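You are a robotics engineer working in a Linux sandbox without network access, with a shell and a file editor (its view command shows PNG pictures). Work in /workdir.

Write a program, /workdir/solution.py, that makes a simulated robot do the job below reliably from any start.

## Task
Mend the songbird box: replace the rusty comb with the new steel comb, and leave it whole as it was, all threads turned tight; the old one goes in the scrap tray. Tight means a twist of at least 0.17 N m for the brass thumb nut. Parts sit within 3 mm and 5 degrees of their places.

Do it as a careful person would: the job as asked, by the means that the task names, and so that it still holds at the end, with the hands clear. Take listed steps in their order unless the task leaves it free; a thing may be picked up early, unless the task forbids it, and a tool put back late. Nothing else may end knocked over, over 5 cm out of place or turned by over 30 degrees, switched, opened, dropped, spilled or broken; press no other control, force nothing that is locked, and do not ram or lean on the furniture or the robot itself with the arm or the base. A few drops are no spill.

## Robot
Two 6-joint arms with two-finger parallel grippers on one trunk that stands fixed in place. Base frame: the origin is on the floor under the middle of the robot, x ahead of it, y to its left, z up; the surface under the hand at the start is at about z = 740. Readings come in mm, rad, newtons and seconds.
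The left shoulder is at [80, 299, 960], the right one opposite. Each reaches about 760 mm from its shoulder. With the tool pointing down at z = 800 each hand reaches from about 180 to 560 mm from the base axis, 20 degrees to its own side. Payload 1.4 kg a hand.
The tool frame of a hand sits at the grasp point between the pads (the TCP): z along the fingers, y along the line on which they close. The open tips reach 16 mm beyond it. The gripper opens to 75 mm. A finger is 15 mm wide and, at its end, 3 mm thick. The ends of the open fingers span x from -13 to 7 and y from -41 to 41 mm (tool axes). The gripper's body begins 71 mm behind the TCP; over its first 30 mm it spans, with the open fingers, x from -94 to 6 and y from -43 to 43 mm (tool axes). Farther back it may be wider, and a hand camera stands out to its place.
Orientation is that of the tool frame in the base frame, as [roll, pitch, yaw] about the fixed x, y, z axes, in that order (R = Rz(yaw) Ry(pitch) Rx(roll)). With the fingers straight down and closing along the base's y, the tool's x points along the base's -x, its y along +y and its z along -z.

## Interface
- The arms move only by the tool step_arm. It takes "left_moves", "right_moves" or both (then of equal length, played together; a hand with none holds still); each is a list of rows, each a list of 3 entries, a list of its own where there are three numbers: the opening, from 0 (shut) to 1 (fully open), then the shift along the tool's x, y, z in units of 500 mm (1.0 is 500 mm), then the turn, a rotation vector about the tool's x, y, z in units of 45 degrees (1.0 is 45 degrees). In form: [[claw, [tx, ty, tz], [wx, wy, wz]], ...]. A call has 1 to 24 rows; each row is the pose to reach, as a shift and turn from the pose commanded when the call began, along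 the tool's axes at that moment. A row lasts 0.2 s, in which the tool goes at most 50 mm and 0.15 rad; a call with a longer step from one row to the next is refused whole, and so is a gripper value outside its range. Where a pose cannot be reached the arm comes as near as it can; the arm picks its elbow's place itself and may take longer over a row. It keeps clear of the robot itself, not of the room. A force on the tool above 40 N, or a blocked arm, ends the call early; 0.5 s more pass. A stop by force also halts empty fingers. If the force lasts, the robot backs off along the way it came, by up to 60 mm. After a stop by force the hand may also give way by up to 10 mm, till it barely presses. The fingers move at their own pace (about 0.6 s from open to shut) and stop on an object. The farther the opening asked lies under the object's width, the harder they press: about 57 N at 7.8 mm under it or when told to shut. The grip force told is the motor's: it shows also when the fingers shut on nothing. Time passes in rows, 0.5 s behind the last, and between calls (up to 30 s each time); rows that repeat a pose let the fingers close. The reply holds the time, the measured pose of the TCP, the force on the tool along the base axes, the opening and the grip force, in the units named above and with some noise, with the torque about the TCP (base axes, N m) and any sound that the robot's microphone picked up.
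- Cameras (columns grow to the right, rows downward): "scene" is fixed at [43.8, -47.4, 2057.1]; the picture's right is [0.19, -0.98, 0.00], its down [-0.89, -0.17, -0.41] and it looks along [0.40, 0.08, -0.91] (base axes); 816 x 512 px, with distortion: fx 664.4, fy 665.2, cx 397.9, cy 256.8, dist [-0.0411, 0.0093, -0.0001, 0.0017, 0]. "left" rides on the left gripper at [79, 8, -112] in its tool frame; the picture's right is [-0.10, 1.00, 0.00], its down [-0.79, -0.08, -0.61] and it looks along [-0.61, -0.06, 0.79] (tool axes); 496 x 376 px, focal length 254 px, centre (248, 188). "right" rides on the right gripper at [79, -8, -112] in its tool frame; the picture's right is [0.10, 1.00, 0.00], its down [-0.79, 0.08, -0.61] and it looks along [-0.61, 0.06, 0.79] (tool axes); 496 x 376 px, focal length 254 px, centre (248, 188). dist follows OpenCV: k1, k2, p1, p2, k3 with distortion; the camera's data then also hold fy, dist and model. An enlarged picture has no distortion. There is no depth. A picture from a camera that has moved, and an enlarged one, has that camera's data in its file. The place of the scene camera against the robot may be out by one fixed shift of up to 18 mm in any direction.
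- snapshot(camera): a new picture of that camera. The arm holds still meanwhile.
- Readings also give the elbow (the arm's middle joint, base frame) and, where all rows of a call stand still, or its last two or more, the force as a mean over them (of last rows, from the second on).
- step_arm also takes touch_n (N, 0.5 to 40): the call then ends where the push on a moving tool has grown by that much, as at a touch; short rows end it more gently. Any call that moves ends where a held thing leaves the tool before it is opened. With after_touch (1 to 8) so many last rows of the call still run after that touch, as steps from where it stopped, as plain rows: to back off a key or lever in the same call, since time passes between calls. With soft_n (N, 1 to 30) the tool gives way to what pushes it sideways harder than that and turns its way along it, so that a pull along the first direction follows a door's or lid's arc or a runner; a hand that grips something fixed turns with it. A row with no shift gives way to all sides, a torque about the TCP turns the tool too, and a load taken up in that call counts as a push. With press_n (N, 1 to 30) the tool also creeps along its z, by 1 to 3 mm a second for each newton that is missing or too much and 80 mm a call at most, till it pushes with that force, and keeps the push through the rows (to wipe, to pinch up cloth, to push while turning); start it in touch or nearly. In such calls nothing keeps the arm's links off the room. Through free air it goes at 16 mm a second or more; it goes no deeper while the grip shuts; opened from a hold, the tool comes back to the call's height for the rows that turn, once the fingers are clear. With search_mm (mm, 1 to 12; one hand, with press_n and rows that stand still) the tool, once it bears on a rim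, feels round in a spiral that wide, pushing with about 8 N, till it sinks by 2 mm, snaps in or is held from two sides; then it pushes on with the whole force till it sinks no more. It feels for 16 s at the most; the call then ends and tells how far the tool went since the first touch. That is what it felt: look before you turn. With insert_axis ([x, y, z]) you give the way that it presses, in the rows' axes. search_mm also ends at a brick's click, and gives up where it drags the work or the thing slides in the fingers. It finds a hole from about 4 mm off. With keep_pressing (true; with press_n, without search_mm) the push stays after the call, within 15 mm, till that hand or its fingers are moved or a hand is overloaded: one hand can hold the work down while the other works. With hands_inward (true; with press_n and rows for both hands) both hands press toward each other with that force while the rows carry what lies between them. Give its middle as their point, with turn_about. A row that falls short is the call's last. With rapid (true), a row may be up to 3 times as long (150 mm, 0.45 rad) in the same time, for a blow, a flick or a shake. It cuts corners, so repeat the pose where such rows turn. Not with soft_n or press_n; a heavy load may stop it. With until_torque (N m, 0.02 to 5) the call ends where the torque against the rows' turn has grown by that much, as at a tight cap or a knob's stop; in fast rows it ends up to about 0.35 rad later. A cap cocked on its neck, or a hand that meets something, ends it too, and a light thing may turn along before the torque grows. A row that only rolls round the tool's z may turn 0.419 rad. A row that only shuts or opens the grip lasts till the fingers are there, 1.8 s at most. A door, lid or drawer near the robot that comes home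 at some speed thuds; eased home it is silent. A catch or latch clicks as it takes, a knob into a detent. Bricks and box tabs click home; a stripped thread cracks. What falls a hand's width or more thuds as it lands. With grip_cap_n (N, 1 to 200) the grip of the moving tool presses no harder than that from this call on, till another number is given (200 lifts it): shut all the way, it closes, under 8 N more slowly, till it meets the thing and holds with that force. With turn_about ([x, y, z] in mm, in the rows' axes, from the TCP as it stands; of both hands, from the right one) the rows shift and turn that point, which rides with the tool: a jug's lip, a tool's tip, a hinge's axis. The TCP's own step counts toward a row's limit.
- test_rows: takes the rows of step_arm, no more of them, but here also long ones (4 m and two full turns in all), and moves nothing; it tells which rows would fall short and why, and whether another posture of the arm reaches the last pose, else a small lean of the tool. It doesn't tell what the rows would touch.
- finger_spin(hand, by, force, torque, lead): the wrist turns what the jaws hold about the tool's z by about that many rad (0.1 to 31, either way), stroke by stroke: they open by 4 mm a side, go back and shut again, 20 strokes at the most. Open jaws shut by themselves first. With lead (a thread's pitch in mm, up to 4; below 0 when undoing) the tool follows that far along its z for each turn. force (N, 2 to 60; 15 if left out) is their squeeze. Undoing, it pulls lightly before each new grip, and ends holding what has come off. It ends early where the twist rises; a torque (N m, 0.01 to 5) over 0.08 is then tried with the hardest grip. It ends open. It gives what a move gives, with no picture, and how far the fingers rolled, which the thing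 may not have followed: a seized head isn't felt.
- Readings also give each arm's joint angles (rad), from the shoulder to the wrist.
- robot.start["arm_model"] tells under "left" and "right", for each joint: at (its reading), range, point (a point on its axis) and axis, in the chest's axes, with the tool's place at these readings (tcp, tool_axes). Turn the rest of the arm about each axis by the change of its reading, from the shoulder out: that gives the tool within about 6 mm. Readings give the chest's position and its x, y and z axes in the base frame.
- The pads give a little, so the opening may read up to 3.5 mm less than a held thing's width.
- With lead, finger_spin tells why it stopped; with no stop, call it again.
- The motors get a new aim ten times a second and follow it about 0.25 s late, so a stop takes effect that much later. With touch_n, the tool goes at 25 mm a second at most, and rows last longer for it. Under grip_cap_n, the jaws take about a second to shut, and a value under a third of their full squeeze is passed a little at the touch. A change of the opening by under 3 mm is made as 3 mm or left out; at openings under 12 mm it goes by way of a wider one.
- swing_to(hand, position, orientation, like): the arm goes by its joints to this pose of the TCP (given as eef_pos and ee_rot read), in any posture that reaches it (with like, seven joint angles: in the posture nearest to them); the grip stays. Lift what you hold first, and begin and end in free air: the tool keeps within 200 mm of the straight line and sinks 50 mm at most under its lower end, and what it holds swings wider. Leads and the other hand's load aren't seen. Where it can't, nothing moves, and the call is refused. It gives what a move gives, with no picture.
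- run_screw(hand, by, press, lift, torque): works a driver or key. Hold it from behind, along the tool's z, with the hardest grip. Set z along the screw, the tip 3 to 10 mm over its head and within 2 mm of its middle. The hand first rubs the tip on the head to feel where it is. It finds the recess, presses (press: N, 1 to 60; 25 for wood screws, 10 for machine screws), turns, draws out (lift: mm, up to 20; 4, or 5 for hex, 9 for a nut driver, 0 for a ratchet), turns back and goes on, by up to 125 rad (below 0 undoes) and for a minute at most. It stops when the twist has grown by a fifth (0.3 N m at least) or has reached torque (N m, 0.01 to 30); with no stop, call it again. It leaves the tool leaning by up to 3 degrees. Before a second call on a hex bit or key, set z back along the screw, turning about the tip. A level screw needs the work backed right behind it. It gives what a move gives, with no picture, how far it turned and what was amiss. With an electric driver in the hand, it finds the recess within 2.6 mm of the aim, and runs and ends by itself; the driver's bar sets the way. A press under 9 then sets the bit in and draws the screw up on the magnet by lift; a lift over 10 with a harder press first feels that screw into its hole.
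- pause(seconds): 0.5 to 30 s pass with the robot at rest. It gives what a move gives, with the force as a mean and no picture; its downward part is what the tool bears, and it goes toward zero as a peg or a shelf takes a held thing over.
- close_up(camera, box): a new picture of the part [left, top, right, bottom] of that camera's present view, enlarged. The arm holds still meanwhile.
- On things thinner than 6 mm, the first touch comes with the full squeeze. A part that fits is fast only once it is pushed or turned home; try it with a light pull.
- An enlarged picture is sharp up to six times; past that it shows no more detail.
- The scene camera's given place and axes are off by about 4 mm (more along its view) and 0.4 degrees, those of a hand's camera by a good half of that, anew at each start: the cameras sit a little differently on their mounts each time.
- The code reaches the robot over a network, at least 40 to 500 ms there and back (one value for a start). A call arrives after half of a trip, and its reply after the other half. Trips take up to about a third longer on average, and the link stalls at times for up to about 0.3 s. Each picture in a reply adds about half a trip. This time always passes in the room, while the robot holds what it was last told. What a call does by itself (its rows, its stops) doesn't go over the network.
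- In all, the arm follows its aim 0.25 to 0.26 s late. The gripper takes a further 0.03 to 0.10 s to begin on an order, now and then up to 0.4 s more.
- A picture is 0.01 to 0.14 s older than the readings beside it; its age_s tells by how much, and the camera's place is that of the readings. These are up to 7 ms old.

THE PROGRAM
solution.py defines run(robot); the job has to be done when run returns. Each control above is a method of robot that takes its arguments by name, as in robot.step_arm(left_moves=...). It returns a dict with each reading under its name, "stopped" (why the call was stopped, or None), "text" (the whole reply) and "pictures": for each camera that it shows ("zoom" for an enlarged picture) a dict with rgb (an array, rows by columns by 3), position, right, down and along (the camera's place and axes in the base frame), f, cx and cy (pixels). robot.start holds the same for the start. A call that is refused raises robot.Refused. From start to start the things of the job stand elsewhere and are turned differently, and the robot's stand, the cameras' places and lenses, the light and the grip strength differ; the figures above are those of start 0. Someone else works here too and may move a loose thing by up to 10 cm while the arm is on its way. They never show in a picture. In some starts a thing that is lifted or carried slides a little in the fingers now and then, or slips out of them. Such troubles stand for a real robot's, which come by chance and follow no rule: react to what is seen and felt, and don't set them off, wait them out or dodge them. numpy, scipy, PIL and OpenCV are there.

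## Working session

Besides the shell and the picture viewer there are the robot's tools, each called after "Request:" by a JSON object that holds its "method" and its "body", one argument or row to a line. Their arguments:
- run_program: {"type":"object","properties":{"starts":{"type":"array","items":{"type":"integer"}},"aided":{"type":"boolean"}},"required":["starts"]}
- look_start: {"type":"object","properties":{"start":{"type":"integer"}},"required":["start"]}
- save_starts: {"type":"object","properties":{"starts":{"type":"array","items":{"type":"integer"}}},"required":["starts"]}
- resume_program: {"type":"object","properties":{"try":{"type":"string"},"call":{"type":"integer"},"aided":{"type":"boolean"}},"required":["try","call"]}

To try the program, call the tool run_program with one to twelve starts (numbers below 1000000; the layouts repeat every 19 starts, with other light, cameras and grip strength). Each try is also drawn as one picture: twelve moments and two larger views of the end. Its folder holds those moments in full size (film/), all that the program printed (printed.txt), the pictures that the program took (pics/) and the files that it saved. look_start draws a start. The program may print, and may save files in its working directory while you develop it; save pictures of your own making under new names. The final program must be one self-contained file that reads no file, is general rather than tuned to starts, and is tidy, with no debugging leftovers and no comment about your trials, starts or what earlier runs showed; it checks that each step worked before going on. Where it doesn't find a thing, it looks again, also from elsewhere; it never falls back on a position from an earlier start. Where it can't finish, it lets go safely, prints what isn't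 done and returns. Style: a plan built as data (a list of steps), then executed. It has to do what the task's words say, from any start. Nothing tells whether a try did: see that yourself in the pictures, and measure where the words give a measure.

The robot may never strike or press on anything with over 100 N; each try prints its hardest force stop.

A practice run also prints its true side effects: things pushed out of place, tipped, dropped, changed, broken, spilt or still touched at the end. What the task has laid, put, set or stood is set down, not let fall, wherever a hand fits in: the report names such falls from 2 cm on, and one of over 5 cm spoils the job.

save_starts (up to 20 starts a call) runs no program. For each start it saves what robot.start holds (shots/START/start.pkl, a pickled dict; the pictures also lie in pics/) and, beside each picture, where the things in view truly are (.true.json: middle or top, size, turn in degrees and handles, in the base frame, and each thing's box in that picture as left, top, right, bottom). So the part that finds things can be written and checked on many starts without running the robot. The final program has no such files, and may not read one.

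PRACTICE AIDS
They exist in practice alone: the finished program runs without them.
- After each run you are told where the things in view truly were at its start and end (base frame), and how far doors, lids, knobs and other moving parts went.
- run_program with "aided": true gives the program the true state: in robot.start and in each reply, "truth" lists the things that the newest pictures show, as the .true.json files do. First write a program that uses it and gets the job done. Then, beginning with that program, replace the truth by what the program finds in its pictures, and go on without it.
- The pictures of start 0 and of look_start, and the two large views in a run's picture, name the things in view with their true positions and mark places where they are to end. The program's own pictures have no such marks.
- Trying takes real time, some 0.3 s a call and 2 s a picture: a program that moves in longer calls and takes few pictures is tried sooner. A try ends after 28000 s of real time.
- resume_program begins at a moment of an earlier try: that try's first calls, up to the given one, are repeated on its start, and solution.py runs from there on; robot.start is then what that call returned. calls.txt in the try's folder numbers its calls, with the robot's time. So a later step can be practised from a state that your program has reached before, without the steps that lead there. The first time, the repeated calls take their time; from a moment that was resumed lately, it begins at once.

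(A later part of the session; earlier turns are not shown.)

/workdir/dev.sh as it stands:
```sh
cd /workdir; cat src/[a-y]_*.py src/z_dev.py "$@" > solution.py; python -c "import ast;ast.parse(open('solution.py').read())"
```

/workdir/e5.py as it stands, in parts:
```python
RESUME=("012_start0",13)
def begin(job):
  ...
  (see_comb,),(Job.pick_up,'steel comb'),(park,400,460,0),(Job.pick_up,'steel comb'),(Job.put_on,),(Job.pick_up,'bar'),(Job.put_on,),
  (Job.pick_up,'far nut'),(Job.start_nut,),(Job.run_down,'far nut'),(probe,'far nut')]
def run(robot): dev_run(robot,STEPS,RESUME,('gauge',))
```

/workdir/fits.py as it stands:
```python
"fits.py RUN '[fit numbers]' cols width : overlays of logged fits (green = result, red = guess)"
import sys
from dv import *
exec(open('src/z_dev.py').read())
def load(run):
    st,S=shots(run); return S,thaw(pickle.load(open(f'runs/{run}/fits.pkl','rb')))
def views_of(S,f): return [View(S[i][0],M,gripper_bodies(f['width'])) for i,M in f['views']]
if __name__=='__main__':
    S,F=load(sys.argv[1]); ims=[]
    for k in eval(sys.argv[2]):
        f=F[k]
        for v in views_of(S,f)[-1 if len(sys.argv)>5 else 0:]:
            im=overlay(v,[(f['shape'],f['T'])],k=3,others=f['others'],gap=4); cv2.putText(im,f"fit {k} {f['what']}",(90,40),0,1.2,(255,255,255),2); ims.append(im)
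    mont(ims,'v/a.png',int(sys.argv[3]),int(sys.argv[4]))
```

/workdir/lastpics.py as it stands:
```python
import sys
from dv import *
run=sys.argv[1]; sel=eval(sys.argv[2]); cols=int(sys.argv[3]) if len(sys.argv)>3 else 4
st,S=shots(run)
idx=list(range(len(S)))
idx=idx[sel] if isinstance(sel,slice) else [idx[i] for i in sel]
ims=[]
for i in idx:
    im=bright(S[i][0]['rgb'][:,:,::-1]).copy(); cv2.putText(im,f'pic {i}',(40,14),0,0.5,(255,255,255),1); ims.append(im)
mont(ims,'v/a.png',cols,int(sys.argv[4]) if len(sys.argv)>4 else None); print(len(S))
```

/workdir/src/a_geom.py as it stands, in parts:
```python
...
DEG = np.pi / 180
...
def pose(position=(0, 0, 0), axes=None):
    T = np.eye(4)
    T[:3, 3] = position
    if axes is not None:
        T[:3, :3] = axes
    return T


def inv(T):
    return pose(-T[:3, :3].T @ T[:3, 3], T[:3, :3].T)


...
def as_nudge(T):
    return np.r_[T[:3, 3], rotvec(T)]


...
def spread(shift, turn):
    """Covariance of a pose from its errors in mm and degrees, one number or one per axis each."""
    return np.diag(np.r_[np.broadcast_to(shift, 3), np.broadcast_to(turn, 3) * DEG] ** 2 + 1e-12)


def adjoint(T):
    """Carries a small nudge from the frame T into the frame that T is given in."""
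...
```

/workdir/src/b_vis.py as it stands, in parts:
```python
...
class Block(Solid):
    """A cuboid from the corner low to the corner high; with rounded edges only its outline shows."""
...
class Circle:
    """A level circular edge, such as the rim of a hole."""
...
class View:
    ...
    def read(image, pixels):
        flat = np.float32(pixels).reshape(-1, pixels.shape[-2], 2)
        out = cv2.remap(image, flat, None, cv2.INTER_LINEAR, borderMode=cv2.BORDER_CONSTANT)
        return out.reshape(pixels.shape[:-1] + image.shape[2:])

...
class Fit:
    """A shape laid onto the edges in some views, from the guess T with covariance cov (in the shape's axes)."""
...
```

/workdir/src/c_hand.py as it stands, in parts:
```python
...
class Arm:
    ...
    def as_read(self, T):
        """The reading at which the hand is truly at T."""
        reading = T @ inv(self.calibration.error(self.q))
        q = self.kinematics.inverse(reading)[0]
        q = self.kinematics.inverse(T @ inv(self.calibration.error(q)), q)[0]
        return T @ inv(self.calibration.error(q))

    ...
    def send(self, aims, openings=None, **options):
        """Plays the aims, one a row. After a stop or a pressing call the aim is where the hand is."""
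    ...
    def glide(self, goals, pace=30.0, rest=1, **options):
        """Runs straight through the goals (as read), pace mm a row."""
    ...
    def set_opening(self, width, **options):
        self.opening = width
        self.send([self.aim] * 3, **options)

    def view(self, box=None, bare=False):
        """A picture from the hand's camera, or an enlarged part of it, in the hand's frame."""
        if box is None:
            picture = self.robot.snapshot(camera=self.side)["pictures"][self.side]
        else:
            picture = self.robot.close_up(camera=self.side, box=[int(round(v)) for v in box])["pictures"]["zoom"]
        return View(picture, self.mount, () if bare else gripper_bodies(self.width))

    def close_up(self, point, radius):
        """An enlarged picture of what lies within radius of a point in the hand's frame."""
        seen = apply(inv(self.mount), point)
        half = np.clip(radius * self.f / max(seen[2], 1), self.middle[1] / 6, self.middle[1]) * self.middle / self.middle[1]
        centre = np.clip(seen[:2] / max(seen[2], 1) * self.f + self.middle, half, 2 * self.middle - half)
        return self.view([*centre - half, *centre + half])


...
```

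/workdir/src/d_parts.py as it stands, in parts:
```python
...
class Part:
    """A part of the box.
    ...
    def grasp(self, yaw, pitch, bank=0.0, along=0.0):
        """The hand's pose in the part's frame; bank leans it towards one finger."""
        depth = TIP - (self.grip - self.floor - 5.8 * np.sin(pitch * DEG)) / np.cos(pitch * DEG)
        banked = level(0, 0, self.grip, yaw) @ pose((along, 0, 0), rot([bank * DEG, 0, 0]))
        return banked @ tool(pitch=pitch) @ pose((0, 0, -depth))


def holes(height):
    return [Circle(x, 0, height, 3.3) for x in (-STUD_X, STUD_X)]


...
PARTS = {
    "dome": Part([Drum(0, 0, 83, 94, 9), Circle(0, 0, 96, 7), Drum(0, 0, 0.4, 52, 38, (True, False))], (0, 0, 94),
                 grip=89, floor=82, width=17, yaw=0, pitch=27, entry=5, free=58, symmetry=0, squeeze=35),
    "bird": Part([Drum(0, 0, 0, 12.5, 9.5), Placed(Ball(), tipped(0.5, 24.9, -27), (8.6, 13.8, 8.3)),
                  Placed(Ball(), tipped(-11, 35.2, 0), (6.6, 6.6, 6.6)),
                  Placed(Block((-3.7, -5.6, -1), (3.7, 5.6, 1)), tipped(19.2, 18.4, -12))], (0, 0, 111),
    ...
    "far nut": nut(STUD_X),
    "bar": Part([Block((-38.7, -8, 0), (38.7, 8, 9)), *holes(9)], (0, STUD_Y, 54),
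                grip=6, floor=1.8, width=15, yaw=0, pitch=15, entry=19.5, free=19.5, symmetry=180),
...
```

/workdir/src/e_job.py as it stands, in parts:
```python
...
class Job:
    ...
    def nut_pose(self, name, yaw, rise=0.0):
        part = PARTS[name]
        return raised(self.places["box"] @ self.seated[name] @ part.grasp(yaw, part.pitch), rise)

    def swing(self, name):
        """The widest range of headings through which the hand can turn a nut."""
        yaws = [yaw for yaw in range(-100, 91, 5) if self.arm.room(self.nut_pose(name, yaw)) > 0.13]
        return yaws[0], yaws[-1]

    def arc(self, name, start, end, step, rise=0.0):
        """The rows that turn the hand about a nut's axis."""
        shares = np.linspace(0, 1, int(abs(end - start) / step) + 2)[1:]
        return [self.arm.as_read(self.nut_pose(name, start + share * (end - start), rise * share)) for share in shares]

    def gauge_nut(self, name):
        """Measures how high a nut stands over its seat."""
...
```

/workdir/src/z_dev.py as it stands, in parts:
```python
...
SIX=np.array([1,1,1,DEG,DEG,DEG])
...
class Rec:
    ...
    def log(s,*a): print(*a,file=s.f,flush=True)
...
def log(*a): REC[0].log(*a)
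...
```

```bash
cd /workdir
python - <<'EOF'
s=open('e5.py').read()
s=s.replace("STEPS=",'''def probe2(job,name):
    a=job.arm; end,start=job.swing(name); y0=-30
    for k in range(2):
        for y in range(y0-10,end-1,-10):
            a.send(job.arc(name,y+10,y,5)+[a.as_read(job.nut_pose(name,y))]*4)
            lag=as_nudge(inv(job.places['box']@job.seated[name]@PARTS[name].grasp(y,13))@a.T)[5]/DEG
            log('   yaw',y,'lag',round(lag,1),a.reply['left_ft_torque'])
            if 'heard' in a.text or a.stopped or abs(lag)>12: a.view(); return
        a.glide([a.reading]); a.set_opening(34); a.send(job.arc(name,y,0,24)+[a.as_read(job.nut_pose(name,0))],rapid=True); job.gauge_nut(name); y0=0
        log([(t['centre'],t['yaw']) for t in job.robot.last_truth if t['name'] in('brass thumb nut','songbird box')]); a.set_opening(0)
STEPS=''').replace("(probe,'far nut')]","(probe,'far nut'),(probe2,'far nut')]").replace('RESUME=("012_start0",13)','RESUME=("013_start0",26)')
open('e5.py','w').write(s)
EOF
sh dev.sh e5.py
cat > barfit.py <<'EOF'
from fits import *
for name,shape in dict(old=PARTS['bar'].shape,rnd=[Block((-39,-8,0),(39,8,9),0.7),*holes(9)],rnd35=[Block((-39,-8,0),(39,8,9),0.7)]+[Circle(x,0,9,3.5) for x in(-27,27)],
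   rnd1=[Block((-39,-8,0),(39,8,9),1.0)]+[Circle(x,0,8.6,3.3) for x in(-27,27)],plain=[Block((-39,-8,0),(39,8,9),0.7)]).items():
  print(name)
  for run,k0,ks in (('012_start0',41,(41,42)),('013_start0',25,(25,26,28))):
    S,F=load(run); G=F[k0]['guess']
    for k in ks:
        carry=adjoint(inv(G)@pose((0,0,10))); vs=views_of(S,F[k])
        a,b=(Fit(vs,shape,G,carry@cov@carry.T) for cov in (spread((0.8, 0.5, 0.8), 0.35), spread((4, 1, 4), (1.5, 7, 1.5))))
        print('  ',k,round(a.share,2),round(b.share,2),round((b.score-a.score)/b.count,2),as_nudge(inv(G)@a.T)/SIX,as_nudge(inv(G)@b.T)/SIX)
EOF
python barfit.py
```

```text
old
   41 0.66 0.77 0.11 [-0.06 -0.21  0.37  0.01  0.28  0.04] [-0.62 -0.11  0.91  0.4   0.98  0.03]
   42 0.61 0.79 0.18 [ 0.69 -0.11 -0.47  0.01 -0.06  0.13] [ 2.56 -0.3  -2.41  0.16 -1.4   0.25]
   25 0.69 0.78 0.09 [ 0.53  0.   -0.32  0.03 -0.16  0.01] [ 1.47 -0.08 -1.25  0.25 -0.71  0.09]
   26 0.66 0.73 0.13 [0.3  0.1  0.16 0.   0.09 0.05] [ 2.31 -0.1  -1.85  0.56 -2.11  0.37]
   28 0.67 0.7 0.03 [ 0.37  0.04 -0.11  0.    0.24 -0.03] [ 2.63 -0.17 -2.23  0.75 -0.78  0.12]
rnd
   41 0.62 0.78 0.17 [-0.04 -0.16  0.27 -0.01  0.23  0.13] [-1.02 -0.18  1.26  0.23  0.94 -0.02]
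   42 0.67 0.83 0.16 [ 0.65 -0.17 -0.36  0.01 -0.08  0.13] [ 1.9  -0.29 -1.61  0.2  -0.91  0.2 ]
   25 0.73 0.82 0.08 [ 0.47 -0.05 -0.19  0.02 -0.15  0.03] [ 1.31  0.04 -1.05  0.48 -0.74  0.3 ]
   26 0.67 0.73 0.06 [ 0.21  0.04  0.2  -0.   -0.1   0.1 ] [ 1.7  -0.12 -1.31  0.45 -1.18  0.32]
   28 0.68 0.71 0.03 [ 0.16 -0.01  0.08 -0.03  0.11 -0.01] [ 1.86 -0.27 -1.72  0.06 -1.09  0.19]
rnd35
   41 0.57 0.76 0.19 [-0.05 -0.13  0.3  -0.02  0.21  0.28] [-1.06  0.01  1.36  0.48  1.05  0.26]
   42 0.6 0.81 0.21 [ 0.51 -0.12 -0.18 -0.01 -0.01  0.12] [ 1.94 -0.27 -1.66  0.26 -0.95  0.24]
   25 0.68 0.79 0.11 [ 0.58 -0.14 -0.35  0.05 -0.2  -0.02] [ 1.42  0.07 -1.21  0.62 -0.8   0.38]
   26 0.64 0.71 0.08 [ 0.12  0.09  0.35  0.   -0.06  0.15] [ 1.82 -0.13 -1.19  0.13 -1.58  0.38]
   28 0.59 0.7 0.11 [ 0.51 -0.12 -0.38 -0.01 -0.08  0.05] [ 1.8  -0.28 -1.67  0.16 -0.92  0.14]
rnd1
   41 0.76 0.83 0.06 [ 0.16 -0.09  0.01  0.03 -0.07  0.07] [-1.36 -0.09  1.62  0.45  0.98  0.09]
   42 0.66 0.93 0.25 [ 0.26 -0.1   0.04 -0.   -0.05  0.09] [ 1.72 -0.3  -1.47  0.15 -1.07  0.23]
   25 0.76 0.88 0.12 [ 0.34 -0.12 -0.12  0.03 -0.25 -0.01] [ 1.14 -0.15 -0.94  0.28 -0.9   0.03]
   26 0.7 0.81 0.1 [-0.09  0.07  0.53 -0.01 -0.14  0.15] [ 1.59 -0.1  -0.93  0.46 -1.85  0.4 ]
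   28 0.65 0.79 0.13 [ 0.23 -0.1  -0.06 -0.01 -0.1   0.06] [ 1.59 -0.29 -1.49  0.13 -1.1   0.15]
plain
   41 0.58 0.83 0.25 [ 0.09 -0.12  0.11  0.    0.16  0.15] [-1.05 -0.1   1.32  0.42  1.04  0.08]
   42 0.66 0.92 0.26 [ 0.44 -0.08 -0.12 -0.    0.06  0.07] [ 2.   -0.29 -1.75  0.17 -0.99  0.22]
   25 0.72 0.89 0.18 [ 0.44  0.12 -0.2   0.02 -0.09  0.26] [ 1.45  0.06 -1.26  0.52 -0.8   0.37]
   26 0.74 0.83 0.09 [ 0.06  0.1   0.41 -0.01 -0.01  0.12] [ 1.65 -0.11 -0.98  0.09 -1.59  0.34]
   28 0.65 0.79 0.14 [ 0.39 -0.08 -0.2  -0.02  0.01  0.05] [ 1.86 -0.28 -1.77  0.11 -1.02  0.16]
```

Request:
{"method": "resume_program", "body": {
  "try": "013_start0",
  "call": 410,
  "aided": true
}}

```text
start 0: the program ran to its end; ended at 769 s after 29 calls; force stops 0; side effects: wm nut1 is still touched; picture: runs/014_start0/film.png
truly, at the start (base frame, mm): songbird box middle [530.0, 190.0, 800.0], turned -90.0 degrees; steel comb middle [621.0, 390.0, 752.0], turned -130.0 degrees; walnut cover middle [530.0, 190.0, 808.0], turned -90.0 degrees; clear dome middle [530.0, 190.0, 882.0], turned -90.0 degrees; yellow bird middle [530.0, 194.0, 871.0], turned -90.0 degrees; scrap tray top [592.0, -16.0, 744.0], turned -95.0 degrees; scrap tray middle [592.0, -16.0, 751.0], turned -95.0 degrees
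truly, at the end (base frame, mm): songbird box middle [530.0, 190.0, 800.0], turned -90.0 degrees; steel comb middle [531.0, 235.0, 787.0], turned -90.0 degrees; clamp bar middle [529.0, 245.0, 798.0], turned -90.0 degrees; walnut cover middle [292.0, 42.0, 782.0], turned -121.0 degrees; clear dome middle [290.0, 232.0, 788.0], turned -91.0 degrees; brass thumb nut middle [398.0, 303.0, 747.0], turned -19.0 degrees; brass thumb nut middle [557.0, 246.0, 810.0], turned 155.0 degrees; rusty comb middle [584.0, -12.0, 750.0], turned -121.0 degrees; scrap tray top [592.0, -16.0, 744.0], turned -95.0 degrees; spares board middle [611.0, 437.0, 746.0], turned -94.0 degrees; songbird leaflet middle [809.0, 266.0, 873.0], turned -92.0 degrees; scrap tray middle [592.0, -16.0, 751.0], turned -95.0 degrees
```

```bash
cd /workdir; grep -v "^#" runs/014_start0/dbg.txt | cut -c1-150; grep -E "heard|stopped" runs/014_start0/dbg.txt; grep "^#" runs/014_start0/dbg.txt | sed -n '7p;$p'; python lastpics.py 014_start0 "slice(0,None)" 4
```

```text
== step 26 at call 410 real 0s: probe2 ['far nut']
  swing ['far nut'] -> (-100, 90)
   yaw -40 lag -2.5 [-0.04, 0.02, 0.34]
   yaw -50 lag -1.1 [0.04, -0.09, 0.13]
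   yaw -60 lag -2.7 [-0.02, 0.08, 0.34]
   yaw -70 lag -3.3 [0.02, 0.09, 0.5]
   yaw -80 lag -3.6 [0.03, 0.15, 0.53]
   yaw -90 lag -2.7 [0.02, 0.14, 0.36]
   yaw -100 lag -1.5 [-0.05, 0.01, 0.18]
  sight box fit0 pic[0, 1] share=0.51 n=1552 d=[ 0.11  1.01  0.32 -0.04  0.07  0.04]
  gauge_nut ['far nut'] -> 0.5060713555816552
[([530.0, 190.0, 800.0], -90.0), ([398.0, 303.0, 747.0], -19.0), ([557.0, 246.0, 810.0], -143.0)]
   yaw -10 lag -3.7 [0.31, -0.05, 0.55]
   yaw -20 lag -2.8 [0.0, 0.0, 0.4]
   yaw -30 lag -2.2 [0.07, -0.05, 0.34]
   yaw -40 lag -1.5 [0.01, -0.04, 0.16]
   yaw -50 lag -1.7 [0.08, -0.05, 0.24]
   yaw -60 lag -1.7 [0.04, -0.15, 0.23]
   yaw -70 lag -1.6 [0.07, -0.14, 0.25]
   yaw -80 lag -1.7 [0.06, -0.14, 0.25]
   yaw -90 lag -1.6 [0.11, 0.1, 0.23]
   yaw -100 lag -1.9 [0.05, 0.1, 0.25]
  sight box fit1 pic[2, 3] share=0.53 n=1558 d=[-0.09  1.2  -0.04  0.03  0.11 -0.07]
  gauge_nut ['far nut'] -> 0.47536237568778716
[([530.0, 190.0, 800.0], -90.0), ([398.0, 303.0, 747.0], -19.0), ([557.0, 246.0, 810.0], 155.0)]
== step 27 at call 439 real 122s: end
#417 7r  t=734 p=[562.7, 243.1, 823.5] F=[-2.4, 0.7, 0.4] Tz=0.18 w=23.3 
#439 3r  t=769 p=[554.6, 247.5, 818.3] F=[4.5, -0.6, 0.1] Tz=-0.02 w=23.7 
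4
```

```bash
cd /workdir && python - <<'EOF'
s=open('e5.py').read()
s=s.replace("STEPS=",'''def probe3(job,name):
    a=job.arm; end,start=job.swing(name)
    def truth():
        a.close_up((0,0,10),18); return [t['yaw'] for t in job.robot.last_truth if t['name']=='brass thumb nut' and t['centre'][2]>800]
    def sweep(y0,y1,step):
        a.set_opening(0); log('grip',truth())
        for y in range(y0+step,y1+step,step):
            a.send(job.arc(name,y-step,y,3)+[a.as_read(job.nut_pose(name,y))]*3)
            lag=as_nudge(inv(job.places['box']@job.seated[name]@PARTS[name].grasp(y,13))@a.T)[5]/DEG
            log('   yaw',y,'lag',round(lag,1),a.reply['left_ft_torque'][2],a.width,truth(),'HEARD' if 'heard' in a.text else '')
    def back(y0,y1):
        a.glide([a.reading]); a.set_opening(34); a.send(job.arc(name,y0,y1,24)+[a.as_read(job.nut_pose(name,y1))],rapid=True); job.gauge_nut(name)
    sweep(-30,60,10); sweep(60,-90,-10); back(-90,60); sweep(60,-30,-10); sweep(-30,60,10)
STEPS=''').replace("(probe2,'far nut')]","(probe3,'far nut')]")
open('e5.py','w').write(s)
s=open('src/d_parts.py').read()
s=s.replace("Part([Block((-38.7, -8, 0), (38.7, 8, 9)), *holes(9)]","Part([Block((-39, -8, 0), (39, 8, 9), 1), *holes(8.7)]")
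open('src/d_parts.py','w').write(s)
EOF
sh dev.sh e5.py
```

```text
(no output)
```

Request:
{"method": "resume_program", "body": {
  "try": "013_start0",
  "call": 410,
  "aided": true
}}

```text
start 0: the program ran to its end; ended at 831 s after 97 calls; force stops 0; side effects: wm nut1 is still touched; picture: runs/015_start0/film.png
truly, at the start (base frame, mm): songbird box middle [530.0, 190.0, 800.0], turned -90.0 degrees; steel comb middle [621.0, 390.0, 752.0], turned -130.0 degrees; walnut cover middle [530.0, 190.0, 808.0], turned -90.0 degrees; clear dome middle [530.0, 190.0, 882.0], turned -90.0 degrees; yellow bird middle [530.0, 194.0, 871.0], turned -90.0 degrees; scrap tray top [592.0, -16.0, 744.0], turned -95.0 degrees; scrap tray middle [592.0, -16.0, 751.0], turned -95.0 degrees
truly, at the end (base frame, mm): songbird box middle [530.0, 190.0, 800.0], turned -90.0 degrees; steel comb middle [531.0, 235.0, 787.0], turned -90.0 degrees; clamp bar middle [529.0, 245.0, 798.0], turned -90.0 degrees; walnut cover middle [292.0, 42.0, 782.0], turned -121.0 degrees; clear dome middle [290.0, 232.0, 788.0], turned -91.0 degrees; brass thumb nut middle [398.0, 303.0, 747.0], turned -19.0 degrees; brass thumb nut middle [557.0, 246.0, 810.0], turned -150.0 degrees; rusty comb middle [584.0, -12.0, 750.0], turned -121.0 degrees; scrap tray top [592.0, -16.0, 744.0], turned -95.0 degrees; spares board middle [611.0, 437.0, 746.0], turned -94.0 degrees; songbird leaflet middle [809.0, 266.0, 873.0], turned -92.0 degrees; scrap tray middle [592.0, -16.0, 751.0], turned -95.0 degrees
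```

```bash
cd /workdir; grep -v "^#" runs/015_start0/dbg.txt | cut -c1-100
```

```text
== step 26 at call 410 real 0s: probe3 ['far nut']
  swing ['far nut'] -> (-100, 90)
grip [-123.0]
   yaw -20 lag 0.7 -0.06 22.9 [-123.0] 
   yaw -10 lag 2.2 -0.27 22.6 [-121.0] 
   yaw 0 lag 1.8 -0.21 22.6 [-111.0] 
   yaw 10 lag 1.4 -0.13 22.6 [-100.0] 
   yaw 20 lag 0.8 -0.06 22.6 [-89.0] 
   yaw 30 lag 0.9 -0.07 22.6 [-79.0] 
   yaw 40 lag 0.9 -0.07 22.6 [-69.0] 
   yaw 50 lag 0.5 0.0 22.6 [-59.0] 
   yaw 60 lag 0.5 -0.04 22.6 [-49.0] 
grip [-49.0]
   yaw 50 lag -0.4 0.05 22.6 [-58.0] 
   yaw 40 lag -0.1 0.04 22.6 [-68.0] 
   yaw 30 lag -0.4 0.06 22.6 [-77.0] 
   yaw 20 lag -0.4 0.02 22.6 [-87.0] 
   yaw 10 lag -0.9 0.11 22.6 [-97.0] 
   yaw 0 lag -1.4 0.16 22.6 [-106.0] 
   yaw -10 lag -2.0 0.26 22.6 [-115.0] 
   yaw -20 lag -2.7 0.42 22.9 [-124.0] 
   yaw -30 lag -3.2 0.5 22.9 [-133.0] 
   yaw -40 lag -4.1 0.61 22.9 [-140.0] 
   yaw -50 lag -3.1 0.48 23.7 [-143.0] 
   yaw -60 lag -2.3 0.31 23.7 [-144.0] 
   yaw -70 lag -1.0 0.07 22.9 [-144.0] 
   yaw -80 lag -3.5 0.55 22.9 [-145.0] 
   yaw -90 lag -3.1 0.41 23.7 [-146.0] 
  sight box fit0 pic[26, 27] share=0.51 n=1278 d=[ 0.18  0.57 -0.42  0.05  0.08  0.04]
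  gauge_nut ['far nut'] -> 0.8766948019875649
grip [-146.0]
   yaw 50 lag -2.2 0.38 23.7 [-147.0] 
   yaw 40 lag -0.9 0.12 23.3 [-147.0] 
   yaw 30 lag -2.6 0.35 22.6 [-147.0] 
   yaw 20 lag -3.7 0.59 23.3 [-148.0] 
   yaw 10 lag -2.5 0.3 23.7 [-149.0] 
   yaw 0 lag -0.6 0.02 22.9 [-149.0] 
   yaw -10 lag -2.7 0.39 22.6 [-149.0] 
   yaw -20 lag -3.2 0.51 22.9 [-150.0] 
   yaw -30 lag 0.5 -0.01 0.0 [-150.0] 
grip [-150.0]
   yaw -20 lag 0.8 0.0 0.0 [-150.0] 
   yaw -10 lag 0.6 0.02 0.0 [-150.0] 
   yaw 0 lag 0.2 -0.02 0.0 [-150.0] 
   yaw 10 lag -0.2 0.03 0.0 [-150.0] 
   yaw 20 lag -0.4 -0.06 0.0 [-150.0] 
   yaw 30 lag -0.7 -0.01 0.0 [-150.0] 
   yaw 40 lag -0.7 -0.03 0.0 [-150.0] 
   yaw 50 lag -0.8 -0.06 0.0 [-150.0] 
   yaw 60 lag -1.0 -0.01 0.0 [-150.0] 
== step 27 at call 507 real 213s: end
```

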